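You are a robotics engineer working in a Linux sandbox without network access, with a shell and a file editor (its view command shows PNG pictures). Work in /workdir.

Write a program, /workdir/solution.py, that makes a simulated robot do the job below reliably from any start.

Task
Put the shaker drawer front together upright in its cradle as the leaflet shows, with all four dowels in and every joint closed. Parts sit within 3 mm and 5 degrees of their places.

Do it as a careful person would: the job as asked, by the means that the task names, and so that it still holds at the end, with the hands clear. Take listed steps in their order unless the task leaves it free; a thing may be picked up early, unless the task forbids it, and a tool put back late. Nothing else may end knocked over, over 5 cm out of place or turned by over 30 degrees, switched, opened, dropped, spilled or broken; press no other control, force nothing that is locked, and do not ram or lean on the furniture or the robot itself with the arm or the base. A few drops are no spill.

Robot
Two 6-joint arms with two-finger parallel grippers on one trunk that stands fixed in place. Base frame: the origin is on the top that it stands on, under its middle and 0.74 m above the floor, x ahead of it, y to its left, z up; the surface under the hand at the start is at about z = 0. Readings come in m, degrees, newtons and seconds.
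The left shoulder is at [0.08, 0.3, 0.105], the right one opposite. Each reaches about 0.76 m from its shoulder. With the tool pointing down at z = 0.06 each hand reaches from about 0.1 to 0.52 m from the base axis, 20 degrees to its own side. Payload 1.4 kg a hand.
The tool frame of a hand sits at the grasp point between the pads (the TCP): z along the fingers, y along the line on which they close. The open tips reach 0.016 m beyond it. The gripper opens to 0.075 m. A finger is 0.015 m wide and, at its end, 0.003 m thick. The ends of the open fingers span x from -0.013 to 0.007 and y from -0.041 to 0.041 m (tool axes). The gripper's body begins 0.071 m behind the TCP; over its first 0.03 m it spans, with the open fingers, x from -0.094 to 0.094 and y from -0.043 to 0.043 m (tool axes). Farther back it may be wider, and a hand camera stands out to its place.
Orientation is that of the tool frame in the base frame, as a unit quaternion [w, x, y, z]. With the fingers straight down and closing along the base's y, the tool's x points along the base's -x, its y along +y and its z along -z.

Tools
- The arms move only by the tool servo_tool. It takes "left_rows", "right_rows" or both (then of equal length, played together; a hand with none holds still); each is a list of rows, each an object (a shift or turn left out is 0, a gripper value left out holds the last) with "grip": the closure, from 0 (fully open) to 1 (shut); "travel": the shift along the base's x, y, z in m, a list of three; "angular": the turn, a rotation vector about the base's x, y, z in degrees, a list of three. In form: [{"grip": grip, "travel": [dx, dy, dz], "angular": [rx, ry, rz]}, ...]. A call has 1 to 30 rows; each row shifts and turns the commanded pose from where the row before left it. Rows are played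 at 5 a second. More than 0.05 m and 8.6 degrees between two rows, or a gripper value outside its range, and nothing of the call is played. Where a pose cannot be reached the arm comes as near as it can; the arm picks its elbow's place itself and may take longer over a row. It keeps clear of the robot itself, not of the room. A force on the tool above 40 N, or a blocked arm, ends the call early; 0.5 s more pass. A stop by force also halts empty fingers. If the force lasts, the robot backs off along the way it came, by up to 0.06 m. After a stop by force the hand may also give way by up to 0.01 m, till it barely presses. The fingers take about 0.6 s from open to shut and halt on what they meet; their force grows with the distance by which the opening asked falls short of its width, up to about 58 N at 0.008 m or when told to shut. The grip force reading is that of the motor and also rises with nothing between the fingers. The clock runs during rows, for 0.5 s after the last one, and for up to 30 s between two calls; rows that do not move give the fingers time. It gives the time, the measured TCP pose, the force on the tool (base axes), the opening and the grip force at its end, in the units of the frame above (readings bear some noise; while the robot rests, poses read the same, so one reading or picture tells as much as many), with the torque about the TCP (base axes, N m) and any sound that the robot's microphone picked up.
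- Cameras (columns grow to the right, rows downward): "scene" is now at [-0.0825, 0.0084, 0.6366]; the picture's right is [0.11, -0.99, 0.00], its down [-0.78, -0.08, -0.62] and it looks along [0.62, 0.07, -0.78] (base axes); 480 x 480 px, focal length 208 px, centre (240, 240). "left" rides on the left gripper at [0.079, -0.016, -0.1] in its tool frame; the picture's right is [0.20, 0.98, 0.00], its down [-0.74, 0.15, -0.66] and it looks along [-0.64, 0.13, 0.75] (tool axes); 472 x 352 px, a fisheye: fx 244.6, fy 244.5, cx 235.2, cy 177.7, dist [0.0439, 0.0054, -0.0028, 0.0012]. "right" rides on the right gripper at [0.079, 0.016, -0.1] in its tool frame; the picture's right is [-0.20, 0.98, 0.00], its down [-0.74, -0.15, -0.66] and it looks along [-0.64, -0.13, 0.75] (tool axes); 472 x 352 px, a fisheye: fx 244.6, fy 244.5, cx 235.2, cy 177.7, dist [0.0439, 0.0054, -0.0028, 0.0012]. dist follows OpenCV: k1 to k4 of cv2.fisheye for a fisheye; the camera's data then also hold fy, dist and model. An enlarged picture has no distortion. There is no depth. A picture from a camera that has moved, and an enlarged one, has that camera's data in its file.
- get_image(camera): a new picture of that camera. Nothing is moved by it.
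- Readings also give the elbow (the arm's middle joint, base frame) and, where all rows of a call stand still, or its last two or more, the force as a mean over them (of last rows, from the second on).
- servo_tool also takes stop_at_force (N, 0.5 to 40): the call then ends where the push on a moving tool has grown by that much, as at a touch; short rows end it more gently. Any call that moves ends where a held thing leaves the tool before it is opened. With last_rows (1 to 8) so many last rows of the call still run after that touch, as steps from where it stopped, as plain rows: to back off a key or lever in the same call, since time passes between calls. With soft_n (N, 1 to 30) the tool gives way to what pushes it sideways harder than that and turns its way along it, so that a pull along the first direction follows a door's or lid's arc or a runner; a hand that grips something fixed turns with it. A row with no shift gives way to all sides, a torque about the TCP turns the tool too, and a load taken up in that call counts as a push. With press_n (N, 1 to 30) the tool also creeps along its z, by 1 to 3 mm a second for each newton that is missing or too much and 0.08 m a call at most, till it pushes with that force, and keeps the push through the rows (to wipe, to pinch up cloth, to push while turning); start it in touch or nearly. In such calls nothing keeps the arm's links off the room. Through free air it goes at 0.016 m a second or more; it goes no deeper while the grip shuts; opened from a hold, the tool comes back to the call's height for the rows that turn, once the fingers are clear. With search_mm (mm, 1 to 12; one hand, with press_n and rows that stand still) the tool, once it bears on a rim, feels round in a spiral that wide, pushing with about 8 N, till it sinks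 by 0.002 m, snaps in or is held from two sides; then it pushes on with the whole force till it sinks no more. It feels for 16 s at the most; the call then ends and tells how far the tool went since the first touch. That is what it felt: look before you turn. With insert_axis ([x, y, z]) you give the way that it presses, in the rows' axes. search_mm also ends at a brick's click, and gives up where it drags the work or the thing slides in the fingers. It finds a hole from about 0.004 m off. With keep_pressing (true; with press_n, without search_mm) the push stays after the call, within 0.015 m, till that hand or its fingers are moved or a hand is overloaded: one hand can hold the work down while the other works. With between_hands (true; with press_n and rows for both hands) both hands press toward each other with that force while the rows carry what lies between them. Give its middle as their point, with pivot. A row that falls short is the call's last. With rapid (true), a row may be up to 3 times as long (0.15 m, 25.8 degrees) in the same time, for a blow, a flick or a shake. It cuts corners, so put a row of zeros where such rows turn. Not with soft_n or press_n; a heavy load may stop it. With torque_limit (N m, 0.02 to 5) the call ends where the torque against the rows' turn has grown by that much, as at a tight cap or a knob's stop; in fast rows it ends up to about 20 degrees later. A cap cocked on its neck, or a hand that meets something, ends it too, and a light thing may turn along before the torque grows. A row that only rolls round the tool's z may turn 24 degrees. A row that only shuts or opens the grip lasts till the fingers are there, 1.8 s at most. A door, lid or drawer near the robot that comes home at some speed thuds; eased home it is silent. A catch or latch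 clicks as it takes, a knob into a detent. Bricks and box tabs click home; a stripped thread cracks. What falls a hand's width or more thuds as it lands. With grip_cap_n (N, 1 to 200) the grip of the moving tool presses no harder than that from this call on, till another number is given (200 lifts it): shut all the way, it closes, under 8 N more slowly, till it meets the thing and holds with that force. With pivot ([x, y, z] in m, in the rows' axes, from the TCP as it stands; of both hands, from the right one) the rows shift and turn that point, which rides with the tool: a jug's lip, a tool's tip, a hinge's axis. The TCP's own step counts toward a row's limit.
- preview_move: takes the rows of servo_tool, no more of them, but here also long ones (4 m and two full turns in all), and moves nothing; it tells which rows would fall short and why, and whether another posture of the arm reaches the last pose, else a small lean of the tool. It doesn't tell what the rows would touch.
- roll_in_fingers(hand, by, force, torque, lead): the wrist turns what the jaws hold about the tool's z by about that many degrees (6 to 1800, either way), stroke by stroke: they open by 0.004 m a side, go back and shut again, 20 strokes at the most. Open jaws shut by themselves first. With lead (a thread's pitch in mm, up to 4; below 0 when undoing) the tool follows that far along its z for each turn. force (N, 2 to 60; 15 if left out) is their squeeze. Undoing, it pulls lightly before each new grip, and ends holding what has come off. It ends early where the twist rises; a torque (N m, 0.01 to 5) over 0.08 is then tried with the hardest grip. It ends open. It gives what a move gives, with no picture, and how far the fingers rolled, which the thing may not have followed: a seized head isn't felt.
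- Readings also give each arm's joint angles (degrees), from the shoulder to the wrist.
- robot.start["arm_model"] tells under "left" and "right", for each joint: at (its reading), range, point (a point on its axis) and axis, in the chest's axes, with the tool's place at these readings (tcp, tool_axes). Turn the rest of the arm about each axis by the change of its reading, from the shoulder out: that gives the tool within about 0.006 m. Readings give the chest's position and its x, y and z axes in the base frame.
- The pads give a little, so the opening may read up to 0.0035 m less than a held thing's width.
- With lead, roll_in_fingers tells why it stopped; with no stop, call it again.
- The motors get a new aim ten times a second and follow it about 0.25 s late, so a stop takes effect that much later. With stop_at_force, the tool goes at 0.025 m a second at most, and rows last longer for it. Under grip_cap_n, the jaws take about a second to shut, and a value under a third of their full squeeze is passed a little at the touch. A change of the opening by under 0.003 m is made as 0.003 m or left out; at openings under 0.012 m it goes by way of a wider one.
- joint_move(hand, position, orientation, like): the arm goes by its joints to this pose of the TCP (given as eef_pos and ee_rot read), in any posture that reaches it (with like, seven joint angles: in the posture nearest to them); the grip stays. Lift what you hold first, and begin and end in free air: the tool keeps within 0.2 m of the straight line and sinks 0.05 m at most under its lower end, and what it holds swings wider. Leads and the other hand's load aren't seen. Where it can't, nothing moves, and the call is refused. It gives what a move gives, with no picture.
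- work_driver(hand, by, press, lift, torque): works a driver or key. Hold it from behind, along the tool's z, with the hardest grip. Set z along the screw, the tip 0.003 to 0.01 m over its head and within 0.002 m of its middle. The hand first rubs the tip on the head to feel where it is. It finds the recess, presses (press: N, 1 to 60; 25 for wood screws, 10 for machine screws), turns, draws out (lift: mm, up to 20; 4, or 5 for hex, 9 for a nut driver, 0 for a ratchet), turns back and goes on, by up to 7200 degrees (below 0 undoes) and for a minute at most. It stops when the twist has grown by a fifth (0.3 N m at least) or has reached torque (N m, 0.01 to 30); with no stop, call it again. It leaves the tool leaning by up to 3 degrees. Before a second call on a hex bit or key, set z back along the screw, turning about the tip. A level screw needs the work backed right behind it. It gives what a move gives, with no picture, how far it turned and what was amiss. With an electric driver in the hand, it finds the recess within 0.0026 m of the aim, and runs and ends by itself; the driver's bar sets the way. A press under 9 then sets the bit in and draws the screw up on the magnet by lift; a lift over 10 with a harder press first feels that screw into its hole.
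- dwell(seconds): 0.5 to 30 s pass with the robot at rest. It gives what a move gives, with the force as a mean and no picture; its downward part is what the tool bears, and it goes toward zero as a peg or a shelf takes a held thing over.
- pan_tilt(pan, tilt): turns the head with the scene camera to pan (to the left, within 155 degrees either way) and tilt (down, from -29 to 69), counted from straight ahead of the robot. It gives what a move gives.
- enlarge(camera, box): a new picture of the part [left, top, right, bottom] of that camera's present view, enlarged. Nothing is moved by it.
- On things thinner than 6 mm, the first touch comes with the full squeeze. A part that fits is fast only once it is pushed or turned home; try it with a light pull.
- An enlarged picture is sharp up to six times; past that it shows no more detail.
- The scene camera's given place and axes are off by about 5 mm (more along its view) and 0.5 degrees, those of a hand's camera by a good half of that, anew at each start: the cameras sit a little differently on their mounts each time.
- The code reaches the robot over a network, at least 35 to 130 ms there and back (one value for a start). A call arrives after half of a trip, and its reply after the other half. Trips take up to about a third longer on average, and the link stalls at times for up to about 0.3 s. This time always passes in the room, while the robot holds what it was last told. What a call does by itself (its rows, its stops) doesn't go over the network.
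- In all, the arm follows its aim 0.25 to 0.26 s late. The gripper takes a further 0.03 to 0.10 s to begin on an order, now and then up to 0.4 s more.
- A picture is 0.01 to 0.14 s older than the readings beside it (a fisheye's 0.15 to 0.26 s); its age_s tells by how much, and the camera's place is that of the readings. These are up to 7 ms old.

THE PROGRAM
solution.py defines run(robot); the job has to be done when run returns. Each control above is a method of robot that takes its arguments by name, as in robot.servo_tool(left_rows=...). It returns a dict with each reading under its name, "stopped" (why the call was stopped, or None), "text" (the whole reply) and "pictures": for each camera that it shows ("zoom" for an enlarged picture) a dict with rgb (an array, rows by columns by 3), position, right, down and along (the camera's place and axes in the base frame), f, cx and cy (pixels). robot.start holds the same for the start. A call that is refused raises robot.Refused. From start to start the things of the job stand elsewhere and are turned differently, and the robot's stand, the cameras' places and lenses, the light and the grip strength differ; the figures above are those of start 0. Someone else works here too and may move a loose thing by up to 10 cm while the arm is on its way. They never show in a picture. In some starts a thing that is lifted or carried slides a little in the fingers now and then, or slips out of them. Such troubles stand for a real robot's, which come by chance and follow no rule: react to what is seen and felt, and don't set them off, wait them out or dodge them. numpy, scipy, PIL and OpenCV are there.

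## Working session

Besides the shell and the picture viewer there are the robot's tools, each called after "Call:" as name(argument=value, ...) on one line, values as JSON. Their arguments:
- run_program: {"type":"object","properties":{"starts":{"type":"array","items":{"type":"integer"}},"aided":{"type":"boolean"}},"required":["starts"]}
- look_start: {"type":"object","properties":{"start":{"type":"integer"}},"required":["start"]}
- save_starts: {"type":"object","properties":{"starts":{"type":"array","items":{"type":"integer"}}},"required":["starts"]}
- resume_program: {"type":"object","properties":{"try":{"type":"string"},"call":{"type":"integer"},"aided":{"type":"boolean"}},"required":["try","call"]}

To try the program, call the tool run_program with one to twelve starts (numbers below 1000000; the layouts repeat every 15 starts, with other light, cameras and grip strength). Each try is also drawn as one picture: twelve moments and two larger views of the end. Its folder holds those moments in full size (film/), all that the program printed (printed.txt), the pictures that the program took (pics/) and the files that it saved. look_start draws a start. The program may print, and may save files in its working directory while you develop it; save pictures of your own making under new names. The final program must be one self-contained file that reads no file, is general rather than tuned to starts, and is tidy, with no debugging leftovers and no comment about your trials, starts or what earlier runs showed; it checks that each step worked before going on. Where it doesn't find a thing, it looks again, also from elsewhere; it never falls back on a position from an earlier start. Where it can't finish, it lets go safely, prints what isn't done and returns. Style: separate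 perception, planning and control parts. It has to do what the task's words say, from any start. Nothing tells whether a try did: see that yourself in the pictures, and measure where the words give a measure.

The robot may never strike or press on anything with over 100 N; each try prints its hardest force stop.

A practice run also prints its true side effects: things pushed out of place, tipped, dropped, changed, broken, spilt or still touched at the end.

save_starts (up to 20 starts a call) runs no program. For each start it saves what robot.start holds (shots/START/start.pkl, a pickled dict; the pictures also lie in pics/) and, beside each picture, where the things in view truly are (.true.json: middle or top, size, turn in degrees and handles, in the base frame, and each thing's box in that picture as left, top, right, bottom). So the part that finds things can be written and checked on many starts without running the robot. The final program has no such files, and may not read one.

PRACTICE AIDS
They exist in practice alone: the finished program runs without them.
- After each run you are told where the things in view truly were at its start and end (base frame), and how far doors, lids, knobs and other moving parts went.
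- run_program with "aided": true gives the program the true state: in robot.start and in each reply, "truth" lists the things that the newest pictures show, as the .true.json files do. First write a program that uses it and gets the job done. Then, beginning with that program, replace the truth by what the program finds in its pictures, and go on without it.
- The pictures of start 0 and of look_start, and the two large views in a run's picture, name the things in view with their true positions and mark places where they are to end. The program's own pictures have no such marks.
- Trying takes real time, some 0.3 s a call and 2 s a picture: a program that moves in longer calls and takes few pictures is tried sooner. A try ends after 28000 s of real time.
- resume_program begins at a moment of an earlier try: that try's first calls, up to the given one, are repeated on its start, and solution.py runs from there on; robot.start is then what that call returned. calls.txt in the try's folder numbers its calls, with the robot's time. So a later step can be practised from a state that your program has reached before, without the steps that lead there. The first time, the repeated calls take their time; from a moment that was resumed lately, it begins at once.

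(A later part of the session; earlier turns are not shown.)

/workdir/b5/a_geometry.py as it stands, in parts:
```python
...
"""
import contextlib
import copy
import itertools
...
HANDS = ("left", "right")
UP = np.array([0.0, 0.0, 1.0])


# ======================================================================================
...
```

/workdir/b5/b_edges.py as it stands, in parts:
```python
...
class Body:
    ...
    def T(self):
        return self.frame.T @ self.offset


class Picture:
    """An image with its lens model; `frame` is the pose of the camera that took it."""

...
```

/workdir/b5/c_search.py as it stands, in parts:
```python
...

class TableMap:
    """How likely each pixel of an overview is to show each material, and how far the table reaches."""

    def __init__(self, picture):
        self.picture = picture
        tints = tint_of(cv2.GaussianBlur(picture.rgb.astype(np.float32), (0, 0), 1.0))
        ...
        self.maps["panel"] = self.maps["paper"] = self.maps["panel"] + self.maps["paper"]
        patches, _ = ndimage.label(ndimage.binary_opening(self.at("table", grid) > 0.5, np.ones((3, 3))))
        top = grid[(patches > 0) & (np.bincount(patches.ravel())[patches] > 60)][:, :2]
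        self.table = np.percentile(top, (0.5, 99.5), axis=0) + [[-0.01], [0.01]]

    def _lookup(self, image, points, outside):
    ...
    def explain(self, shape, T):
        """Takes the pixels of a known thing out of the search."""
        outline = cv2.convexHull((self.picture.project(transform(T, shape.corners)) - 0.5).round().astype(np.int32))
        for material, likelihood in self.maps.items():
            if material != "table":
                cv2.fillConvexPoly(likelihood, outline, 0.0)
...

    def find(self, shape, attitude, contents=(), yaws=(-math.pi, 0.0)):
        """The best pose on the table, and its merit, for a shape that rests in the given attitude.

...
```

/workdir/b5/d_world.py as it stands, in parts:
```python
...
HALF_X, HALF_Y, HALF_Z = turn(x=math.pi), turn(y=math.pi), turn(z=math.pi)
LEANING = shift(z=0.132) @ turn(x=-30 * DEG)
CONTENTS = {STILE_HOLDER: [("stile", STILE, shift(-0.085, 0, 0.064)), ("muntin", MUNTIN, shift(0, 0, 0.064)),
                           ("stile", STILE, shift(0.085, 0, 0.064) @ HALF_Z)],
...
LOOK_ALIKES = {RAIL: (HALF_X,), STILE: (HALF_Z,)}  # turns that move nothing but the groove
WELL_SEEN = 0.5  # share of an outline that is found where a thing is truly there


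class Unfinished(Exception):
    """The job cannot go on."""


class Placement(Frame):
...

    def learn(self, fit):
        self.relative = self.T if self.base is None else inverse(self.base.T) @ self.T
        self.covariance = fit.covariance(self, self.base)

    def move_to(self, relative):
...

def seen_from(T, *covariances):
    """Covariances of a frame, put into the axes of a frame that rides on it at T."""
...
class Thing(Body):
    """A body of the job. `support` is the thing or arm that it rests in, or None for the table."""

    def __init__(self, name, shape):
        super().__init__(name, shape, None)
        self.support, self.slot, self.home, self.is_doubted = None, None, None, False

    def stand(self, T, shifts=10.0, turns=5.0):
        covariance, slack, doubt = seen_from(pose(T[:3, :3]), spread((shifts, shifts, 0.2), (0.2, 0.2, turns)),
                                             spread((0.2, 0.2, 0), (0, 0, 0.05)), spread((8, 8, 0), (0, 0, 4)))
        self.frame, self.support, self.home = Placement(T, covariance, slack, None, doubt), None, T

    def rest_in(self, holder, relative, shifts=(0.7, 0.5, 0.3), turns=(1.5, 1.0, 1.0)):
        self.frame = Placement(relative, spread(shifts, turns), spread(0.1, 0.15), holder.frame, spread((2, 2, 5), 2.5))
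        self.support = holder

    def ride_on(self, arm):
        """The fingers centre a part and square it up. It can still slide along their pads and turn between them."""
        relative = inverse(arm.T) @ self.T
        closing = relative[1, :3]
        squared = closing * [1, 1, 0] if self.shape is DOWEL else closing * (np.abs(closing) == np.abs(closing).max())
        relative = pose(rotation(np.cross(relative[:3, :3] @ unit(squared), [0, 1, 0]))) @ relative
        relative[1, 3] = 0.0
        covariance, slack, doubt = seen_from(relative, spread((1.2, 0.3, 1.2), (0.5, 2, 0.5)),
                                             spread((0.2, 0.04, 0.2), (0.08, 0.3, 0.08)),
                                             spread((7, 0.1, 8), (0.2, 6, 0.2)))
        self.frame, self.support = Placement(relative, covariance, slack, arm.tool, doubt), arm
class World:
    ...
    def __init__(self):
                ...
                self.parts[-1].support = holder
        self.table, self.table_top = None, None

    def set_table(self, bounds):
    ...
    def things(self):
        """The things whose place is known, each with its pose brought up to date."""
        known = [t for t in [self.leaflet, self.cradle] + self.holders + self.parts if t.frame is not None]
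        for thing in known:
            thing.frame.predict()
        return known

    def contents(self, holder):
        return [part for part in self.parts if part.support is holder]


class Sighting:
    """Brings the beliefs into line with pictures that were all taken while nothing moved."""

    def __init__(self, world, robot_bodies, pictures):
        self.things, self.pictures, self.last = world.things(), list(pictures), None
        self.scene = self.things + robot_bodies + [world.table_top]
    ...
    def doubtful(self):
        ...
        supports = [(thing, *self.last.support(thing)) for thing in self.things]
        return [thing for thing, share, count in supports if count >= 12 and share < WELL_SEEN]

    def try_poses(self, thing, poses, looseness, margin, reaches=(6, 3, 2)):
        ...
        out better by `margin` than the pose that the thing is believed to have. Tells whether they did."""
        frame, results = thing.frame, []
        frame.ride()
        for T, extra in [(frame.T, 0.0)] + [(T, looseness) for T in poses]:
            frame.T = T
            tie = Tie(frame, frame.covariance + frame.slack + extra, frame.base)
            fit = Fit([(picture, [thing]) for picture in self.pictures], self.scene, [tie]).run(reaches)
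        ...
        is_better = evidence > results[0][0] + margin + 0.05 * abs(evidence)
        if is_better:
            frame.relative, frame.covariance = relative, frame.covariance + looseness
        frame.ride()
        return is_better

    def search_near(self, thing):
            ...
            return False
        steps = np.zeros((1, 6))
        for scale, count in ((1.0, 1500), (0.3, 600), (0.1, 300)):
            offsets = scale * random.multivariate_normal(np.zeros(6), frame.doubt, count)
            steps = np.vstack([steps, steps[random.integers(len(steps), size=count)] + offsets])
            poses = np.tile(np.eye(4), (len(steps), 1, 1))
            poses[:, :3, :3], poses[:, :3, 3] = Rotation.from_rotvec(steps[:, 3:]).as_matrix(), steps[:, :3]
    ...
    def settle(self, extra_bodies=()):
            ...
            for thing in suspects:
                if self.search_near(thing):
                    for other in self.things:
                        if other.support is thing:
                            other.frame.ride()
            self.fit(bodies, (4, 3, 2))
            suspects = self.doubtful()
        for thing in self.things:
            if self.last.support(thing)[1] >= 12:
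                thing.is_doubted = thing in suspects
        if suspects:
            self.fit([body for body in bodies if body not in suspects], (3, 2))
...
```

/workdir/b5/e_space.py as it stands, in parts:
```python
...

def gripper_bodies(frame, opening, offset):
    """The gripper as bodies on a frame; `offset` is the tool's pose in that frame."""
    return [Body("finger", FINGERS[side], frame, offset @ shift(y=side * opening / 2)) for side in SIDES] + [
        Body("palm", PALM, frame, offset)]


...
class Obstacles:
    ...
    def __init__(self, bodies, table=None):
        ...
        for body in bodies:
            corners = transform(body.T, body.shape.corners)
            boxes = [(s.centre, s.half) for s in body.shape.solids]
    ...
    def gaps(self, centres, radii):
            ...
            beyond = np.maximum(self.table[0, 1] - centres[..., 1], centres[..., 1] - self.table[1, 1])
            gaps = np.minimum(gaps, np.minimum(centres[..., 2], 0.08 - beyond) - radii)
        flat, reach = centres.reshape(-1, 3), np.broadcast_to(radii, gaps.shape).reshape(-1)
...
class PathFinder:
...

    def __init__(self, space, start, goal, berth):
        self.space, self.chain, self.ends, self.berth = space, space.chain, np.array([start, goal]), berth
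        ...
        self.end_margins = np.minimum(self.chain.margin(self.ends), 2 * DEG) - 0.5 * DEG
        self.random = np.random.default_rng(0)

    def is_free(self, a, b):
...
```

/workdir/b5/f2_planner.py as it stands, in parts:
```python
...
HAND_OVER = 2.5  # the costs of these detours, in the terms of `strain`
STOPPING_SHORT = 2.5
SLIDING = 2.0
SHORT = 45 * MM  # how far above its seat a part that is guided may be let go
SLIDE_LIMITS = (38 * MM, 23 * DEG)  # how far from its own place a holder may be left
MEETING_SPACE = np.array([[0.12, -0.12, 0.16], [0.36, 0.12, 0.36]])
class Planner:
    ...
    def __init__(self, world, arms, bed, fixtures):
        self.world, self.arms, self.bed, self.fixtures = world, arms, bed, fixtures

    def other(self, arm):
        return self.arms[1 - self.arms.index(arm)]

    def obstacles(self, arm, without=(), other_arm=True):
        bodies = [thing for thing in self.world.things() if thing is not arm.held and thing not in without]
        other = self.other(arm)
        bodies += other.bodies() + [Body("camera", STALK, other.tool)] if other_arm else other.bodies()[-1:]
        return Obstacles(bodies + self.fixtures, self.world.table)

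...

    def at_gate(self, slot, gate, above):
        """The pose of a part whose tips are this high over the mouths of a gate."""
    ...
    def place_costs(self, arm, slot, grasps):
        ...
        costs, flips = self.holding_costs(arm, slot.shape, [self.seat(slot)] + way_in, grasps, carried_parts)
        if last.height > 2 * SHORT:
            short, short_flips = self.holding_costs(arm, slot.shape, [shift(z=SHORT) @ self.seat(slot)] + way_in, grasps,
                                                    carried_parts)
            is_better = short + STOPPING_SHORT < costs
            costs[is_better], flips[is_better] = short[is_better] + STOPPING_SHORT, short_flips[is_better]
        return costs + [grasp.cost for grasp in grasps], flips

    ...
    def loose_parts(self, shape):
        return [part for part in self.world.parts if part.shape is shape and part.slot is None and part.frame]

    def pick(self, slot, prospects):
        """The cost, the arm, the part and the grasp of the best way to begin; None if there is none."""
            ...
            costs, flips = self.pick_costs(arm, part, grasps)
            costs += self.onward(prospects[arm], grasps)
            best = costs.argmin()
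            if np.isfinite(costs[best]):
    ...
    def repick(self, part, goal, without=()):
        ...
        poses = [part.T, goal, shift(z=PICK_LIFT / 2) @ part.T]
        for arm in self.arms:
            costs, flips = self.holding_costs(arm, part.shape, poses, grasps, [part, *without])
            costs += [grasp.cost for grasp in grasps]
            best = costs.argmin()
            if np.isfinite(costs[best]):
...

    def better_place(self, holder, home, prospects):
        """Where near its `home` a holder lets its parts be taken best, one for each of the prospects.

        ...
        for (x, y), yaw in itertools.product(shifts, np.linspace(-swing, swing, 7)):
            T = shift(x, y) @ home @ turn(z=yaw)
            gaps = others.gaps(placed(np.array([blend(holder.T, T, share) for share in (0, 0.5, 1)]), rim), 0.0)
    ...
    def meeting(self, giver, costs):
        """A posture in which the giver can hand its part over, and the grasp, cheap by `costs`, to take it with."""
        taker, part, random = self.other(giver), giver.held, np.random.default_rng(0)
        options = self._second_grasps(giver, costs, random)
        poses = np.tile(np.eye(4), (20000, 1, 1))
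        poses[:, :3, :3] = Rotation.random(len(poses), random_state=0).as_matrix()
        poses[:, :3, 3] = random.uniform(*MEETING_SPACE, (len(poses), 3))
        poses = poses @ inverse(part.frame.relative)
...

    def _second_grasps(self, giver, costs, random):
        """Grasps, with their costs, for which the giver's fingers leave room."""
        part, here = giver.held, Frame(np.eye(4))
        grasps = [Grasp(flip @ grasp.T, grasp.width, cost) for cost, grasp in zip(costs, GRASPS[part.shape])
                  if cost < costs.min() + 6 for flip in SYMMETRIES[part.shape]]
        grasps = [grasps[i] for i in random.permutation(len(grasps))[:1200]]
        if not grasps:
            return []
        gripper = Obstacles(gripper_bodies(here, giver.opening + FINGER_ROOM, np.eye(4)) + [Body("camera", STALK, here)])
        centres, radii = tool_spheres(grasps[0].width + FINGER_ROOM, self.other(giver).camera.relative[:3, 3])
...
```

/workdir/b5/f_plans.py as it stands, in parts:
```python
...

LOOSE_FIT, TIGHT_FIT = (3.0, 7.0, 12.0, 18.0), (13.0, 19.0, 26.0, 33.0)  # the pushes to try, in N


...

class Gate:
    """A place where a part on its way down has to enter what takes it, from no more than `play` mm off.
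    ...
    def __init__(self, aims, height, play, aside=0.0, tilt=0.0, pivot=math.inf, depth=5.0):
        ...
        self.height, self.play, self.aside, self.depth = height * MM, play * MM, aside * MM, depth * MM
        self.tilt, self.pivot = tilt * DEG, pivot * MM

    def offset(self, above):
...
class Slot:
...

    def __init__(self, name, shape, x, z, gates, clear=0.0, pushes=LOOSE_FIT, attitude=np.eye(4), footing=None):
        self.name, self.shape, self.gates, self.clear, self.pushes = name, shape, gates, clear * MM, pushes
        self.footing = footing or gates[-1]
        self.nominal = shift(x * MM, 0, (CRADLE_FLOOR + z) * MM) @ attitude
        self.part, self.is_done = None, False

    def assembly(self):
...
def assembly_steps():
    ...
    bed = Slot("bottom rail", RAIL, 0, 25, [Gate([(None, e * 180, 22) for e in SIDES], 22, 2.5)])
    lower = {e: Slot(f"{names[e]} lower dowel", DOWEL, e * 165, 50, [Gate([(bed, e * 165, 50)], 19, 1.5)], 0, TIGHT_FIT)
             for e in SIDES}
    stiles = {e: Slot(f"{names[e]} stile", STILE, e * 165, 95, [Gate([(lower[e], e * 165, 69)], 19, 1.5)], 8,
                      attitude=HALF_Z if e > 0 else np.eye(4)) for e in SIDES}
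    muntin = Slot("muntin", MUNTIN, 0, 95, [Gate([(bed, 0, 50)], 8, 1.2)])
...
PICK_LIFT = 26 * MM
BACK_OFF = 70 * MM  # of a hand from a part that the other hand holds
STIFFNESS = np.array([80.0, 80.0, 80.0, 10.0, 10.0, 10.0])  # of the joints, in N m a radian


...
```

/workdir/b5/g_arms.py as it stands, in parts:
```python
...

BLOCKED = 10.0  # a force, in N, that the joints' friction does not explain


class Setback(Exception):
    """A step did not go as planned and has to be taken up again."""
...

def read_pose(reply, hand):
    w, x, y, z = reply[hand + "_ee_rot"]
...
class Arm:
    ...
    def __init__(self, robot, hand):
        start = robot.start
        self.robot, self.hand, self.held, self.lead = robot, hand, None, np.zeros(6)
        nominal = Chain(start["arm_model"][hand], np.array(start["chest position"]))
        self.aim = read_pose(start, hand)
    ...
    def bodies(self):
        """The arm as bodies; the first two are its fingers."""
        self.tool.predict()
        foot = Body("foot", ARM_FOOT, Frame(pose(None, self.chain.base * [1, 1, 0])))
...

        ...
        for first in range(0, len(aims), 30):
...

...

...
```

```bash
cd /workdir/dev && cat > /tmp/e1.py <<'E'
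from sub import sub
sub('src/a_geometry.py',('UP = np.array([0.0, 0.0, 1.0])\n','UP = np.array([0.0, 0.0, 1.0])\nSTEP_UNITS = np.repeat([MM, DEG], 3)\n'))
sub('src/c_search.py',
('''class TableMap:
    """How likely each pixel of an overview is to show each material, and how far the table reaches."""

    def __init__(self, picture):
''','''class TableMap:
    """How likely each pixel of a picture is to show each material, and how far the table reaches."""

    def __init__(self, picture, table=None):
'''),
('''        patches, _ = ndimage.label(ndimage.binary_opening(self.at("table", grid) > 0.5, np.ones((3, 3))))
        top = grid[(patches > 0) & (np.bincount(patches.ravel())[patches] > 60)][:, :2]
        self.table = np.percentile(top, (0.5, 99.5), axis=0) + [[-0.01], [0.01]]
''','''        self.table = self._bounds(grid) if table is None else table

    def _bounds(self, grid):
        patches, _ = ndimage.label(ndimage.binary_opening(self.at("table", grid) > 0.5, np.ones((3, 3))))
        top = grid[(patches > 0) & (np.bincount(patches.ravel())[patches] > 60)][:, :2]
        return np.percentile(top, (0.5, 99.5), axis=0) + [[-0.01], [0.01]]
'''),
('''        """Takes the pixels of a known thing out of the search."""
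        outline = cv2.convexHull((self.picture.project(transform(T, shape.corners)) - 0.5).round().astype(np.int32))
''','''        """Takes the pixels of a known thing out of the search."""
        pixels = self.picture.project(transform(T, shape.skin(0.03)))
        outline = cv2.convexHull((pixels - 0.5).round().astype(np.int32))
'''),
('''    def find(self, shape, attitude, contents=(), yaws=(-math.pi, 0.0)):
''','''    def find(self, shape, attitude, contents, yaws):
'''))
sub('src/d_world.py',
('''LEANING = shift(z=0.132) @ turn(x=-30 * DEG)
''',''),
('''WELL_SEEN = 0.5  # share of an outline that is found where a thing is truly there


class Unfinished(Exception):
    """The job cannot go on."""
''','''WELL_SEEN, UNSEEN = 0.5, 0.25  # shares of an outline that are found where a thing is there, and where it is gone
ENOUGH_POINTS = 12  # of an outline, to tell the one from the other

# How far a part in the work may be from its place, along and about its own axes, in mm and degrees.
PLAY = {RAIL: (0.8, 0.4, 20, 0.3, 3, 0.15), STILE: (0.7, 0.5, 20, 0.3, 0.5, 1), MUNTIN: (30, 0.5, 20, 0.3, 0.5, 2),
        PANEL: (3, 0.5, 100, 0.4, 3, 0.3), DOWEL: (0.8, 0.6, 20, 1, 1, 5)}
DOWEL_ROOM = 2 * MM  # by which a dowel goes deeper than half its length
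'''),
('''    def learn(self, fit):
        self.relative = self.T if self.base is None else inverse(self.base.T) @ self.T
        self.covariance = fit.covariance(self, self.base)
''','''    def confined(self, relative):
        """The nearest pose that the frame can have."""
        return relative

    def put(self, T):
        self.relative = self.confined(T if self.base is None else inverse(self.base.T) @ T)
        self.ride()

    def learn(self, fit):
        self.covariance = fit.covariance(self, self.base)
        self.put(self.T)
'''),
('''def seen_from(T, *covariances):''','''class Seating(Placement):
    """The placement of a part in the work, whose joints leave it little play."""

    def __init__(self, relative, nominal, play, base):
        self.nominal, self.play = nominal, np.array(play) * STEP_UNITS
        covariance = np.diag(np.minimum(self.play, (2.5, 1, 0.6, 1, 0.5, 1) * STEP_UNITS) ** 2)
        doubt = np.diag(np.minimum(self.play, (8, 1, play[2] / 3, 1, 1.5, 1) * STEP_UNITS) ** 2)
        super().__init__(self.confined(relative, 1.0), covariance, 0.02 * covariance, base, doubt)

    def confined(self, relative, leeway=2.0):
        T = nudged(self.nominal, np.clip(step_between(self.nominal, relative), -leeway * self.play, leeway * self.play))
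        T[2, 3] = max(T[2, 3], self.nominal[2, 3] - DOWEL_ROOM)
        return T


def seen_from(T, *covariances):'''),
('''    """A body of the job. `support` is the thing or arm that it rests in, or None for the table."""

    def __init__(self, name, shape):
        super().__init__(name, shape, None)
        self.support, self.slot, self.home, self.is_doubted = None, None, None, False

    def stand(self, T, shifts=10.0, turns=5.0):
        covariance, slack, doubt = seen_from(pose(T[:3, :3]), spread((shifts, shifts, 0.2), (0.2, 0.2, turns)),
                                             spread((0.2, 0.2, 0), (0, 0, 0.05)), spread((8, 8, 0), (0, 0, 4)))
        self.frame, self.support, self.home = Placement(T, covariance, slack, None, doubt), None, T

    def rest_in(self, holder, relative, shifts=(0.7, 0.5, 0.3), turns=(1.5, 1.0, 1.0)):
        self.frame = Placement(relative, spread(shifts, turns), spread(0.1, 0.15), holder.frame, spread((2, 2, 5), 2.5))
        self.support = holder
''','''    """A body of the job. `support` is the thing or arm that it rests in, or None for the table.

    `seen` is the share of its outline that the last telling pictures bore out, and `home` is where it was found."""

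    def __init__(self, name, shape):
        super().__init__(name, shape, None)
        self.support, self.home, self.seen = None, None, 1.0

    def stand(self, T):
        covariance, slack, doubt = seen_from(pose(T[:3, :3]), spread((10, 10, 0.2), (0.2, 0.2, 5)),
                                             spread((0.2, 0.2, 0), (0, 0, 0.05)), spread((8, 8, 0), (0, 0, 4)))
        lengthwise = spread((35 if self.shape is RAIL else 0, 0, 0), 0)
        self.frame, self.support = Placement(T, covariance, slack, None, doubt + lengthwise), None

    def rest_in(self, holder, relative):
        self.frame = Placement(relative, spread((0.7, 0.5, 0.3), (1.5, 1.0, 1.0)), spread(0.1, 0.15), holder.frame,
                               spread((2, 2, 5), 2.5))
        self.support = holder

    def sit_in(self, cradle, nominal):
        self.frame = Seating(inverse(cradle.T) @ self.frame.predict(), nominal, PLAY[self.shape], cradle.frame)
        self.support = cradle
'''),
('spread((7, 0.1, 8), (0.2, 6, 0.2)))','spread((8, 0.1, 9), (0.2, 6, 0.2)))'),
('''        self.table, self.table_top = None, None
''','''        self.everything = [self.leaflet, self.cradle] + self.parts[:2] + self.holders + self.parts[2:]
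        self.table, self.table_top = None, None
'''),
('''        known = [t for t in [self.leaflet, self.cradle] + self.holders + self.parts if t.frame is not None]
        for thing in known:
            thing.frame.predict()
''','''        known = [thing for thing in self.everything if thing.frame is not None]
        for thing in known:
            if isinstance(thing.support, Thing):
                thing.frame.base = thing.support.frame
            thing.frame.predict()
'''),
('''        return [part for part in self.parts if part.support is holder]
''','''        return [part for part in self.parts if part.support is holder]

    def misplaced(self):
        """The things that the pictures do not show where they should be, but for those that go with another."""
        gone = [thing for thing in self.everything if thing.support is None and (not thing.frame or thing.seen < WELL_SEEN)]
        return gone + [part for part in self.parts
                       if isinstance(part.support, Thing) and part.support not in gone and part.seen < UNSEEN]
'''),
('count >= 12 and share < WELL_SEEN]','count >= ENOUGH_POINTS and share < WELL_SEEN]'),
('''        frame, results = thing.frame, []
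        frame.ride()
        for T, extra in [(frame.T, 0.0)] + [(T, looseness) for T in poses]:
            frame.T = T
            tie''','''        frame, believed, results = thing.frame, thing.frame.relative, []
        frame.ride()
        for T, extra in [(frame.T, 0.0)] + [(T, looseness) for T in poses]:
            frame.put(T)
            tie'''),
('''        if is_better:
            frame.relative, frame.covariance = relative, frame.covariance + looseness
        frame.ride()
        return is_better
''','''        frame.relative = relative if is_better else believed
        frame.covariance = frame.covariance + is_better * looseness
        for moved in [thing] + [other for other in self.things if other.support is thing]:
            moved.frame.ride()
        return is_better
'''),
('''        steps = np.zeros((1, 6))
        for scale, count in ((1.0, 1500), (0.3, 600), (0.1, 300)):
            offsets = scale * random.multivariate_normal(np.zeros(6), frame.doubt, count)
            steps = np.vstack([steps, steps[random.integers(len(steps), size=count)] + offsets])
''','''        along_axes = np.diag(np.sqrt(np.diag(frame.doubt)))[:3]
        steps, straight = np.zeros((1, 6)), (np.linspace(-3, 3, 140)[:, None, None] * along_axes).reshape(-1, 6)
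        for scale, count in ((1.0, 1300), (0.3, 600), (0.1, 300)):
            offsets = scale * random.multivariate_normal(np.zeros(6), frame.doubt, count)
            steps = np.vstack([steps, steps[random.integers(len(steps), size=count)] + offsets] + [straight] * (scale == 1))
'''),
('''                if self.search_near(thing):
                    for other in self.things:
                        if other.support is thing:
                            other.frame.ride()
''','''                self.search_near(thing)
'''),
('''            if self.last.support(thing)[1] >= 12:
                thing.is_doubted = thing in suspects
''','''            share, count = self.last.support(thing)
            if count >= ENOUGH_POINTS:
                thing.seen = share
'''))
sub('src/e_space.py',
('''        Body("palm", PALM, frame, offset)]''','''        Body("palm", PALM, frame, offset), Body("camera", STALK, frame, offset)]'''),
('np.minimum(centres[..., 2], 0.08 - beyond) - radii','np.minimum(centres[..., 2] + 2 * MM, 0.08 - beyond) - radii'),
('''    def __init__(self, space, start, goal, berth):''','''    def __init__(self, space, start, goal, berth, random):'''),
('''        self.random = np.random.default_rng(0)
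''','''        self.random = random
'''))
E
python /tmp/e1.py && grep -n "gripper_bodies" ../src/*.py
```

```text
Traceback (most recent call last):
  File "/tmp/e1.py", line 1, in <module>
    from sub import sub
ModuleNotFoundError: No module named 'sub'
```

```bash
cd /workdir/dev && PYTHONPATH=. python /tmp/e1.py && grep -n "gripper_bodies" ../src/*.py && cat > /tmp/e2.py <<'E'
from sub import sub
sub('src/f_plans.py',
('''LOOSE_FIT, TIGHT_FIT = (3.0, 7.0, 12.0, 18.0), (13.0, 19.0, 26.0, 33.0)  # the pushes to try, in N
''','''# For each kind of part: the pushes to try while it is held, the push of the fingertips afterwards, both in N,
# the x of the points that are pressed, and the greatest height over its seat at which it counts as home.
Seat = collections.namedtuple("Seat", "pushes press points home")
SEATS = {RAIL: Seat((3, 7, 12), 28, (-150 * MM, 150 * MM), 1.2 * MM),
         STILE: Seat((3, 7, 12, 18), 20, (-16 * MM,), 1.2 * MM),
         MUNTIN: Seat((3, 7, 12), 15, (0.0,), 1.2 * MM),
         PANEL: Seat((3, 7, 12), 15, (0.0,), 1.5 * MM),
         DOWEL: Seat((13, 19, 26), 32, (0.0,), 0.0)}
'''),
('''    def __init__(self, name, shape, x, z, gates, clear=0.0, pushes=LOOSE_FIT, attitude=np.eye(4), footing=None):
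        self.name, self.shape, self.gates, self.clear, self.pushes = name, shape, gates, clear * MM, pushes
''','''    def __init__(self, name, shape, x, z, gates, clear=0.0, attitude=np.eye(4), footing=None):
        self.name, self.shape, self.gates, self.clear, self.seat = name, shape, gates, clear * MM, SEATS[shape]
'''),
('''        self.part, self.is_done = None, False
''','''        self.part, self.mendings = None, 0
'''),
('''        self.tilt, self.pivot = tilt * DEG, pivot * MM
''','''        self.tilt, self.pivot, self.tries = tilt * DEG, pivot * MM, 0
'''),
('''[Gate([(bed, e * 165, 50)], 19, 1.5)], 0, TIGHT_FIT)
''','''[Gate([(bed, e * 165, 50)], 19, 1.5)])
'''),
('''19, 1.5)], 8,
                     TIGHT_FIT) for e in SIDES}''','''19, 1.5)], 8)
             for e in SIDES}'''),
('''BACK_OFF = 70 * MM  # of a hand from a part that the other hand holds
''','''BACK_OFF = 70 * MM  # of a hand from a part that the other hand holds
TIP_EDGES = np.array([[3.0, 0, 10.6], [-8.0, 0, 10.6]]) * MM  # the middles of the edges of the shut fingers' end
'''))
sub('src/a_geometry.py',('import contextlib\n','import collections\nimport contextlib\n'))
sub('src/f2_planner.py',
('''STOPPING_SHORT = 2.5
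SLIDING = 2.0
SHORT = 45 * MM  # how far above its seat a part that is guided may be let go
''','''SLIDING = 2.0
STOPPING_SHORT = {45 * MM: 2.5, 70 * MM: 6.0, 90 * MM: 10.0}  # letting a part go this high up in its grooves
'''),
('''        self.world, self.arms, self.bed, self.fixtures = world, arms, bed, fixtures
''','''        self.world, self.arms, self.bed, self.fixtures = world, arms, bed, fixtures
        self.random, self.whim = np.random.default_rng(0), 0.0

    def vary(self, costs):
        """With some whim, a plan that has failed is not made again in just the same way."""
        return costs + self.whim * self.random.random(np.shape(costs))

    def free_arms(self):
        return [arm for arm in self.arms if arm.held is None]
'''),
('''        other = self.other(arm)
        bodies += other.bodies() + [Body("camera", STALK, other.tool)] if other_arm else other.bodies()[-1:]
''','''        bodies += self.other(arm).bodies()[0 if other_arm else -1:]
'''),
('''    def at_gate(self, slot, gate, above):''','''    def heights(self, slot, part):
        """How high the two ends of a part are above its seat."""
        seat, ends = self.seat(slot), ends_of(part.shape)
        return (transform(part.T, ends) - transform(seat, ends))[:, 2]

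    def off_centre(self, slot, part):
        return abs((inverse(self.seat(slot)) @ part.T)[0, 3])

    def is_home(self, slot):
        is_centred = slot.shape is not MUNTIN or self.off_centre(slot, slot.part) < 2.2 * MM
        return is_centred and self.heights(slot, slot.part).max() < slot.seat.home

    def at_gate(self, slot, gate, above):'''),
('''        if last.height > 2 * SHORT:
            short, short_flips = self.holding_costs(arm, slot.shape, [shift(z=SHORT) @ self.seat(slot)] + way_in, grasps,
                                                    carried_parts)
            is_better = short + STOPPING_SHORT < costs
            costs[is_better], flips[is_better] = short[is_better] + STOPPING_SHORT, short_flips[is_better]
''','''        for height, extra in STOPPING_SHORT.items():
            if height < last.height and extra < costs.min() + 3:
                poses = [shift(z=height) @ self.seat(slot)] + way_in
                short, short_flips = self.holding_costs(arm, slot.shape, poses, grasps, carried_parts)
                is_better = short + extra < costs
                costs[is_better], flips[is_better] = short[is_better] + extra, short_flips[is_better]
'''),
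('''        return [part for part in self.world.parts if part.shape is shape and part.slot is None and part.frame]
''','''        return [part for part in self.world.parts
                if part.shape is shape and part.frame and part.support in [None] + self.world.holders]
'''),
('''            costs += self.onward(prospects[arm], grasps)
            best = costs.argmin()''','''            costs = self.vary(costs + self.onward(prospects[arm], grasps)) + 5 * (part.seen < UNSEEN)
            best = costs.argmin()'''),
('''        for arm in self.arms:
            costs, flips = self.holding_costs(arm, part.shape, poses, grasps, [part, *without])
            costs += [grasp.cost for grasp in grasps]
''','''        for arm in self.free_arms():
            costs, flips = self.holding_costs(arm, part.shape, poses, grasps, [part, *without])
            costs = self.vary(costs + [grasp.cost for grasp in grasps])
'''),
('''    def better_place(self, holder, home, prospects):
        """Where near its `home` a holder''','''    def pressing(self, point, force):
        """The arm, the tool's axes and the point of its shut fingers for pressing down on a point; None if there is none."""
        tilts, yaws = (a.ravel() * DEG for a in np.meshgrid(np.r_[-55:-5:5, 10:60:5], np.arange(0, 360, 10)))
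        poses = np.tile(np.eye(4), (len(tilts), 1, 1))
        poses[:, :3, :3] = about(2, yaws) @ about(1, math.pi - tilts)
        tips = TIP_EDGES[(poses[:, 2, 0] > 0).astype(int)]
        poses[:, :3, 3] = point - np.einsum("nij,nj->ni", poses[:, :3, :3], tips)
        options = []
        for arm in self.free_arms():
            q = arm.chain.solve(np.array([shift(z=above * MM) @ poses for above in (0, 20)]))
            centres, radii = tool_spheres(0.0, arm.camera.relative[:3, 3])
            behind = centres[:, 2] < -5 * MM
            gaps = Space(arm.chain, (centres[behind], radii[behind]), self.obstacles(arm, (), False)).clearance(q[0])
            costs = self.vary(strain(arm.chain.margin(q).min(0), gaps) + (tilts / (30 * DEG)) ** 2 + q[0, :, 4] ** 2)
            for i in np.flatnonzero(np.isfinite(costs)):
                urged = q[0, i] + arm.chain.force_torques(q[0, i], -force * UP, tips[i]) / STIFFNESS
                options.append((costs[i] + strain(arm.chain.margin(urged) + 3 * DEG), arm, poses[i, :3, :3], tips[i]))
        best = min(options, key=lambda option: option[0], default=[math.inf])
        return best[1:] if np.isfinite(best[0]) else None

    def lookout(self, arm, spot):
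        """A posture, high over the table, in which the hand's camera looks at a spot; None if there is none."""
        q = self.random.uniform(arm.chain.low + 8 * DEG, arm.chain.high - 8 * DEG, (20000, 6))
        tools = arm.chain.forward(q)
        cameras = tools @ arm.camera.relative
        misses = np.linalg.norm(cameras[:, :3, 3] + 0.35 * cameras[:, :3, 2] - spot, axis=1) + 0.1 * cameras[:, 2, 2]
        q = q[np.argsort(misses + (arm.chain.margin(q) < 5 * DEG) + (tools[:, 2, 3] < 0.2))[:40]]
        return next(iter(q[self.space(arm).clearance(q) > 30 * MM]), None)

    def resting_place(self, arm):
        """A pose of the tool in which its load lies low, just over a free part of the table; None if there is none."""
        poses = arm.chain.forward(self.random.uniform(arm.chain.low, arm.chain.high, (40000, 6)))
        heights = placed(poses, transform(arm.held.frame.relative, arm.held.shape.corners))[..., 2]
        poses[:, 2, 3] += 3 * MM - heights.min(1)
        q = arm.chain.solve(poses)
        is_unfit = (arm.chain.margin(q) < 8 * DEG) | (poses[:, 0, 3] < 0.1) | (poses[:, 2, 2] > -0.5)
        chosen = np.argsort(np.ptp(heights, axis=1) + is_unfit)[:600]
        space = self.space(arm)
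        is_free = space.clearance(q[chosen]) > 1 * MM
        space.obstacles.table = None
        return next(iter(poses[chosen[is_free & (space.clearance(q[chosen]) > 30 * MM)]]), None)

    def better_place(self, holder, prospects):
        """Where near its home a holder'''),
('''            T = shift(x, y) @ home @ turn(z=yaw)''','''            T = shift(x, y) @ holder.home @ turn(z=yaw)'''),
('''        taker, part, random = self.other(giver), giver.held, np.random.default_rng(0)
        options = self._second_grasps(giver, costs, random)
''','''        taker, part = self.other(giver), giver.held
        options = self._second_grasps(giver, costs)
'''),
('''= random.uniform(*MEETING_SPACE''','''= self.random.uniform(*MEETING_SPACE'''),
('''    def _second_grasps(self, giver, costs, random):''','''    def _second_grasps(self, giver, costs):'''),
('''for i in random.permutation(len(grasps))''','''for i in self.random.permutation(len(grasps))'''),
('''        part, here = giver.held, Frame(np.eye(4))
''','''        part = giver.held
'''),
('''Obstacles(gripper_bodies(here, giver.opening + FINGER_ROOM, np.eye(4)) + [Body("camera", STALK, here)])''',
 '''Obstacles(gripper_bodies(Frame(np.eye(4)), giver.opening + FINGER_ROOM))'''))
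sub('src/e_space.py',
('''def gripper_bodies(frame, opening, offset):
    """The gripper as bodies on a frame; `offset` is the tool's pose in that frame."""
    return [Body("finger", FINGERS[side], frame, offset @ shift(y=side * opening / 2)) for side in SIDES] + [
        Body("palm", PALM, frame, offset), Body("camera", STALK, frame, offset)]
''','''def gripper_bodies(tool, opening):
    """The gripper as bodies on the tool's frame."""
    fingers = [Body("finger", FINGERS[side], tool, shift(y=side * opening / 2)) for side in SIDES]
    return fingers + [Body("palm", PALM, tool), Body("camera", STALK, tool)]
'''))
sub('src/f_plans.py',
('''class Gate:''','''def ends_of(shape):
    """Points near the two ends of a part, in its own axes."""
    return np.array([[e * shape.high[0] * 0.85, 0, 0] for e in SIDES])


class Gate:'''))
sub('src/g_arms.py',
('''

BLOCKED = 10.0  # a force, in N, that the joints' friction does not explain
''','''
BLOCKED = 9.0  # an upward force, in N, that the joints' friction does not explain
ROW_SHIFT, ROW_TURN = 48 * MM, 8.3 * DEG  # the most that one row may hold
'''),
('''def read_pose(''','''class Dropped(Setback):
    """A part has left the fingers."""

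    def __init__(self, part):
        super().__init__(f"a {part.name} slipped out of the fingers")
        self.part = part


def read_pose('''),
('''        self.robot, self.hand, self.held, self.lead = robot, hand, None, np.zeros(6)
''','''        self.robot, self.hand, self.lead = robot, hand, np.zeros(6)
        self.held, self.held_width, self.is_shut = None, 0.0, False
'''),
('''        """The arm as bodies; the first two are its fingers."""''','''        """The arm as bodies; the first two are its fingers and the last is its foot."""'''),
('gripper_bodies(self.tool, self.opening, np.eye(4))','gripper_bodies(self.tool, self.opening)'),
('''        aims = list(aims) + [aims[-1]] * still_rows
        for first in range(0, len(aims), 30):
            rows = []
            for aim in aims[first:first + 30]:
                rows.append({"travel": (aim[:3, 3] - self.aim[:3, 3]).tolist(),
                             "angular": np.degrees(rotation_vector(aim[:3, :3] @ self.aim[:3, :3].T)).tolist()})
                if grip is not None:
                    rows[-1]["grip"] = grip
                self.aim = aim
            reply = self.robot.servo_tool(**{self.hand + "_rows": rows})
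            self._absorb(reply)
            if reply["stopped"]:
                self.aim, self.tool.push = self.read, 0.0
                raise Stopped(f"the {self.hand} arm was stopped: {reply['stopped']}")
''','''        poses = [self.aim]
        for aim in list(aims) + [aims[-1]] * still_rows:
            start, step = poses[-1], step_between(poses[-1], aim)
            count = 1 + int(max(np.linalg.norm(step[:3]) / ROW_SHIFT, np.linalg.norm(step[3:]) / ROW_TURN))
            poses += [nudged(start, step * k / count) for k in range(1, count)] + [aim]
        for first in range(0, len(poses) - 1, 30):
            self._play_call(poses[first:first + 31], {} if grip is None else {"grip": grip})

    def _play_call(self, poses, grip):
        rows = [{"travel": (after[:3, 3] - before[:3, 3]).tolist(),
                 "angular": np.degrees(rotation_vector(after[:3, :3] @ before[:3, :3].T)).tolist(), **grip}
                for before, after in zip(poses, poses[1:])]
        reply = self.robot.servo_tool(**{self.hand + "_rows": rows})
        self._absorb(reply)
        self.aim = poses[-1]
        if reply["stopped"]:
            self.aim, self.tool.push = self.read, 0.0
        if self.held and self.opening < self.held_width - 2.5 * MM:
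            part, self.held = self.held, None
            raise Dropped(part)
        if reply["stopped"]:
            raise Stopped(f"the {self.hand} arm was stopped: {reply['stopped']}")
'''),
('''    def misses(self, T, points):''','''    @contextlib.contextmanager
    def ready_to_withdraw(self, way):
        """Gets the tool clear by this shift if what is done meanwhile meets with a setback."""
        try:
            yield
        except Setback:
            self.bear_down([self.T], 0.0)
            if self.is_shut and self.held is None:
                self.open_to(self.opening + FINGER_ROOM)
            self.withdraw(way)
            raise

    def is_blocked(self):
        return self.force[2] > BLOCKED

    def misses(self, T, points):'''),
('''            if np.linalg.norm(self.force) > BLOCKED:
                return
''','''            if self.is_blocked():
                return
'''),
('''    def bear_down(self, poses, force, pace=0.25):
        """Goes through the tool poses with the lead that it had in free air, pushing down with this force, in N."""''',
'''    def bear_down(self, poses, force, pace=0.25, point=(0.0, 0.0, 0.0)):
        """Goes through the tool poses with the lead that it had in free air, pushing down with this force, in N."""'''),
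('self.pushing(T, -force * UP) for T in poses]','self.pushing(T, -force * UP, point) for T in poses]'),
('''    def open_to(self, width):
        self.play([self.aim], 1 - min(width / FULL_OPENING, 1.0))

    def shut(self):
        self.play([self.aim], 1.0, 4)
''','''    def open_to(self, width):
        self.held, self.is_shut = None, False
        self.play([self.aim], 1 - min(width / FULL_OPENING, 1.0))

    def shut(self):
        self.is_shut = True
        self.play([self.aim], 1.0, 4)
'''),
('''        self.held = part
''','''        self.held, self.held_width = part, self.opening
'''))
E
PYTHONPATH=. python /tmp/e2.py && cat > ../src/h_eyes.py <<'E'
from g_arms import *
# ======================================================================================
# Control: taking pictures and bringing what is known up to date
# ======================================================================================

FOUND = 0.3  # the least merit of a search result that is followed up
LYING = turn(x=math.pi / 2)
ATTITUDES = {LEAFLET: [shift(z=132 * MM) @ turn(x=-30 * DEG)],
             RAIL: [shift(z=25 * MM), shift(z=9.5 * MM) @ LYING],
             STILE: [shift(z=9.5 * MM) @ LYING, shift(z=25 * MM) @ turn(y=math.pi / 2)],
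             MUNTIN: [shift(z=9.5 * MM) @ LYING, shift(z=20 * MM) @ turn(y=math.pi / 2)],
             PANEL: [shift(z=2.9 * MM) @ LYING],
             DOWEL: [shift(z=4.76 * MM) @ LYING]}


def around(spot, radius):
    return spot + radius * np.vstack([np.eye(3), -np.eye(3)])


class Eyes:
    """The three cameras."""

    def __init__(self, robot, world, arms):
        self.robot, self.world, self.arms = robot, world, arms
        head = Picture(robot.start["pictures"]["scene"])
        head.frame = Placement(head.given, spread((5, 5, 8), 0.5), spread(0.03, 0.003))
        self.lenses = {"scene": head, **{arm.hand: arm.lens for arm in arms}}

    def sighting(self, pictures):
        return Sighting(self.world, [body for arm in self.arms for body in arm.bodies()], pictures)

    def _enlarged(self, camera, box):
        return self.robot.enlarge(camera=camera, box=[int(v) for v in box])["pictures"]["zoom"]

    def close_ups(self, camera, groups):
        """An enlarged picture around each group of points that is in view."""
        lens, pictures = self.lenses[camera], []
        size = np.array([lens.width, lens.height])
        for pixels in map(lens.project, groups):
            if lens.contains(pixels).any():
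                low, high = np.maximum(pixels.min(0), 0), np.minimum(pixels.max(0), size)
                half = int(np.clip((high - low).max() / 2 + 3, 40, 110))
                middle = np.clip((low + high) / 2, half, size - half).astype(int)
                pictures.append(Picture(self._enlarged(camera, np.r_[middle - half, middle + half]), lens.frame))
        return pictures

    def overview(self):
        """A sharp picture of the whole table from the head."""
        wide, lens = self.robot.get_image(camera="scene")["pictures"]["scene"], self.lenses["scene"]
        size = lens.width // 3
        top = np.clip(lens.project(np.array([0.7, 0.0, 0.15]))[1] - 10, 0, size)
        tiles = [self._enlarged("scene", (x, y, x + size, y + size)) for y in (top, top + size) for x in (0, size, 2 * size)]
        return Picture(mosaic(wide, tiles, 3), lens.frame)

    def survey(self):
        """Measures everything from the head, and searches the table for what is not where it should be."""
        world, pictures = self.world, [self.overview()]
        if world.table is None:
            world.set_table(TableMap(pictures[0]).table)
        if world.things():
            work = world.contents(world.cradle)
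            groups = [thing.corners() for thing in world.things() if thing.seen < WELL_SEEN and thing not in work]
            groups += [around(transform(world.cradle.T, (e * 0.1, 0.0, 0.1)), 0.11) for e in SIDES if work]
            pictures += self.close_ups("scene", groups)
            for part in work:
                part.seen = 1.0
            sighting = self.sighting(pictures)
            sighting.fit(sighting.things, (6, 4, 3, 2))
            sighting.settle()
        self.search("scene", pictures, world.misplaced())

    def search(self, camera, pictures, sought):
        """Searches the table for things in the first of the pictures. Returns those that were not found."""
        if not sought:
            return []
        world, table = self.world, TableMap(pictures[0], self.world.table)
        for thing in world.things():
            if shows(pictures[0], thing) and (thing.support or thing) not in sought:
                table.explain(thing.shape, thing.T)
        before = {thing: dict(vars(thing)) for thing in sought}
        fresh = [thing for thing in sought if self._find(table, thing)]
        if not fresh:
            return sought
        sighting = self.sighting(pictures + self.close_ups(camera, [part.corners() for part in fresh if part in world.parts]))
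        sighting.fit([thing for thing in sighting.things if thing.support is None], (20, 14, 9, 6))
        sighting.fit(sighting.things, (4, 3, 2))
        for holder in set(fresh) & set(world.holders):
            sighting.search_near(holder)
        sighting.fit(sighting.things, (4, 3, 2))
        sighting.settle()
        found = [thing for thing in fresh if thing.seen > WELL_SEEN or not (before[thing]["frame"] or thing in world.parts)]
        for thing in fresh:
            if thing not in found:
                vars(thing).update(before[thing])
            elif thing.home is None or np.linalg.norm(thing.T[:3, 3] - before[thing]["frame"].T[:3, 3]) > 10 * MM:
                thing.home = thing.T
        for part in world.parts:
            if part in found or part.support in found:
                self.tell_groove(sighting, part)
        return [thing for thing in sought if thing not in found]

    def _find(self, table, thing):
        """Stands a thing, with all that rests in it, where the picture shows its like. Tells whether it does."""
        parts = self.world.contents(thing)
        places = [part.frame.relative for part in parts] if thing.frame else [at for *_, at in CONTENTS.get(thing.shape, ())]
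        contents = [(part.shape, at) for part, at in zip(parts, places) if part.shape is not DOWEL]
        yaw = heading(thing.T) if thing.frame and thing.shape is not LEAFLET else -math.pi / 2
        swing = 50 * DEG if thing.shape is LEAFLET else math.pi / 2
        T, merit = max((table.find(thing.shape, attitude, contents, (yaw - swing, yaw + swing))
                        for attitude in ATTITUDES.get(thing.shape, [np.eye(4)])), key=lambda result: result[1])
        if merit < FOUND:
            return False
        thing.stand(T)
        thing.seen = 0.0
        table.explain(thing.shape, T)
        for part, at in zip(parts, places):
            if part.frame is None:
                part.rest_in(thing, at)
            table.explain(part.shape, T @ at)
        return True

    @staticmethod
    def tell_groove(sighting, part):
        """Checks on which side of a part its groove is."""
        poses = [part.frame.predict() @ flip for flip in LOOK_ALIKES.get(part.shape, ())]
        if poses and not isinstance(part.frame, Seating):
            sighting.try_poses(part, poses, spread(0.5, 0.5), 12, (2, 2))

    def look(self, arm, spots=(), sought=(), from_head=True):
        """Measures the hand, its load and the things in its view.

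        The spots get enlarged pictures. The load and the sought things may have moved, and are searched for."""
        wide = Picture(self.robot.get_image(camera=arm.hand)["pictures"][arm.hand], arm.camera)
        sighting, unsure = self.sighting([wide]), [arm.held] * bool(arm.held) + list(sought)
        is_mount_unsure = arm.held is None and np.diag(arm.camera.covariance)[:3].min() > (1 * MM) ** 2
        fingers = [body for body in sighting.scene if body.name == "finger" and body.frame is arm.tool and is_mount_unsure]
        still = [thing for thing in sighting.things if thing not in unsure or thing.support not in (self.world.cradle, arm)]
        self._line_up(arm, sighting, still)
        sighting.fit(still + fingers, (14, 9, 6, 4, 3))
        groups = [around(spot, 0.03) for spot in spots]
        sighting.pictures += self.close_ups(arm.hand, groups)
        if from_head:
            corners = np.vstack([np.zeros((0, 3))] + [thing.corners() for thing in unsure])
            groups = [np.vstack([group, corners[np.linalg.norm(corners - spot, axis=1) < 0.19]])
                      for spot, group in zip(spots, groups)]
            sighting.pictures += self.close_ups("scene", groups or [thing.corners() for thing in sought])
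        if len(sighting.pictures) > 1:
            sighting.fit(still + fingers, (6, 4))
        for thing in unsure:
            sighting.search_near(thing)
        sighting.fit(sighting.things + fingers, (4, 3, 2))
        sighting.settle(fingers)
        return sighting

    @staticmethod
    def _line_up(arm, sighting, still):
        """Turns the tool, with all that rides on it, so that the still things lie roughly right in its picture."""
        wide = sighting.pictures[0]
        middle, offset = best_shift(wide, [thing for thing in still if shows(wide, thing)], sighting.scene, 44)
        seen, expected = wide.rays(np.array([middle + offset, middle]))
        eye = arm.camera.T[:3, 3]
        arm.tool.T = pose(None, eye) @ pose(rotation(np.cross(seen, expected))) @ pose(None, -eye) @ arm.tool.T
        for frame in [arm.camera] + ([arm.held.frame] if arm.held else []):
            frame.ride()
E
PYTHONPATH=. python - <<'E'
from sub import sub
sub('src/b_edges.py',('''        return self.frame.T @ self.offset
''','''        return self.frame.T @ self.offset

    def corners(self):
        return transform(self.T, self.shape.corners)
'''))
sub('src/e_space.py',('corners = transform(body.T, body.shape.corners)','corners = body.corners()'))
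E
```

```text
../src/e_space.py:14:def gripper_bodies(frame, opening, offset):
../src/f2_planner.py:166:        gripper = Obstacles(gripper_bodies(here, giver.opening + FINGER_ROOM, np.eye(4)) + [Body("camera", STALK, here)])
../src/g_arms.py:57:        return gripper_bodies(self.tool, self.opening, np.eye(4)) + link_bodies(self.chain, self.posture()) + [foot]
```

```bash
cd /workdir && wc -l src/*.py && for f in src/*.py; do python -m py_compile $f || echo BAD $f; done; diff -rq src b5 | grep -v pycache; grep -n "def corners" src/*.py; grep -n "def pressing\|def lookout\|def resting_place\|class Dropped\|class Seating\|def search\b\|def misplaced" src/*.py; sed -n 1,30p src/h_eyes.py
```

```text
   336 src/a_geometry.py
   374 src/b_edges.py
   109 src/c_search.py
   317 src/d_world.py
   157 src/e_space.py
   235 src/f2_planner.py
   181 src/f_plans.py
   210 src/g_arms.py
   164 src/h_eyes.py
   329 src/i_job.py
  2412 total
Files src/a_geometry.py and b5/a_geometry.py differ
Files src/b_edges.py and b5/b_edges.py differ
Files src/c_search.py and b5/c_search.py differ
Files src/d_world.py and b5/d_world.py differ
Files src/e_space.py and b5/e_space.py differ
Files src/f2_planner.py and b5/f2_planner.py differ
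Files src/f_plans.py and b5/f_plans.py differ
Files src/g_arms.py and b5/g_arms.py differ
Files src/h_eyes.py and b5/h_eyes.py differ
src/b_edges.py:40:    def corners(self):
src/d_world.py:66:class Seating(Placement):
src/d_world.py:221:    def misplaced(self):
src/f2_planner.py:119:    def pressing(self, point, force):
src/f2_planner.py:139:    def lookout(self, arm, spot):
src/f2_planner.py:148:    def resting_place(self, arm):
src/g_arms.py:18:class Dropped(Setback):
src/h_eyes.py:72:    def search(self, camera, pictures, sought):
from g_arms import *
# ======================================================================================
# Control: taking pictures and bringing what is known up to date
# ======================================================================================

FOUND = 0.3  # the least merit of a search result that is followed up
LYING = turn(x=math.pi / 2)
ATTITUDES = {LEAFLET: [shift(z=132 * MM) @ turn(x=-30 * DEG)],
             RAIL: [shift(z=25 * MM), shift(z=9.5 * MM) @ LYING],
             STILE: [shift(z=9.5 * MM) @ LYING, shift(z=25 * MM) @ turn(y=math.pi / 2)],
             MUNTIN: [shift(z=9.5 * MM) @ LYING, shift(z=20 * MM) @ turn(y=math.pi / 2)],
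             PANEL: [shift(z=2.9 * MM) @ LYING],
             DOWEL: [shift(z=4.76 * MM) @ LYING]}


def around(spot, radius):
    return spot + radius * np.vstack([np.eye(3), -np.eye(3)])


class Eyes:
    """The three cameras."""

    def __init__(self, robot, world, arms):
        self.robot, self.world, self.arms = robot, world, arms
        head = Picture(robot.start["pictures"]["scene"])
        head.frame = Placement(head.given, spread((5, 5, 8), 0.5), spread(0.03, 0.003))
        self.lenses = {"scene": head, **{arm.hand: arm.lens for arm in arms}}

    def sighting(self, pictures):
        return Sighting(self.world, [body for arm in self.arms for body in arm.bodies()], pictures)
```

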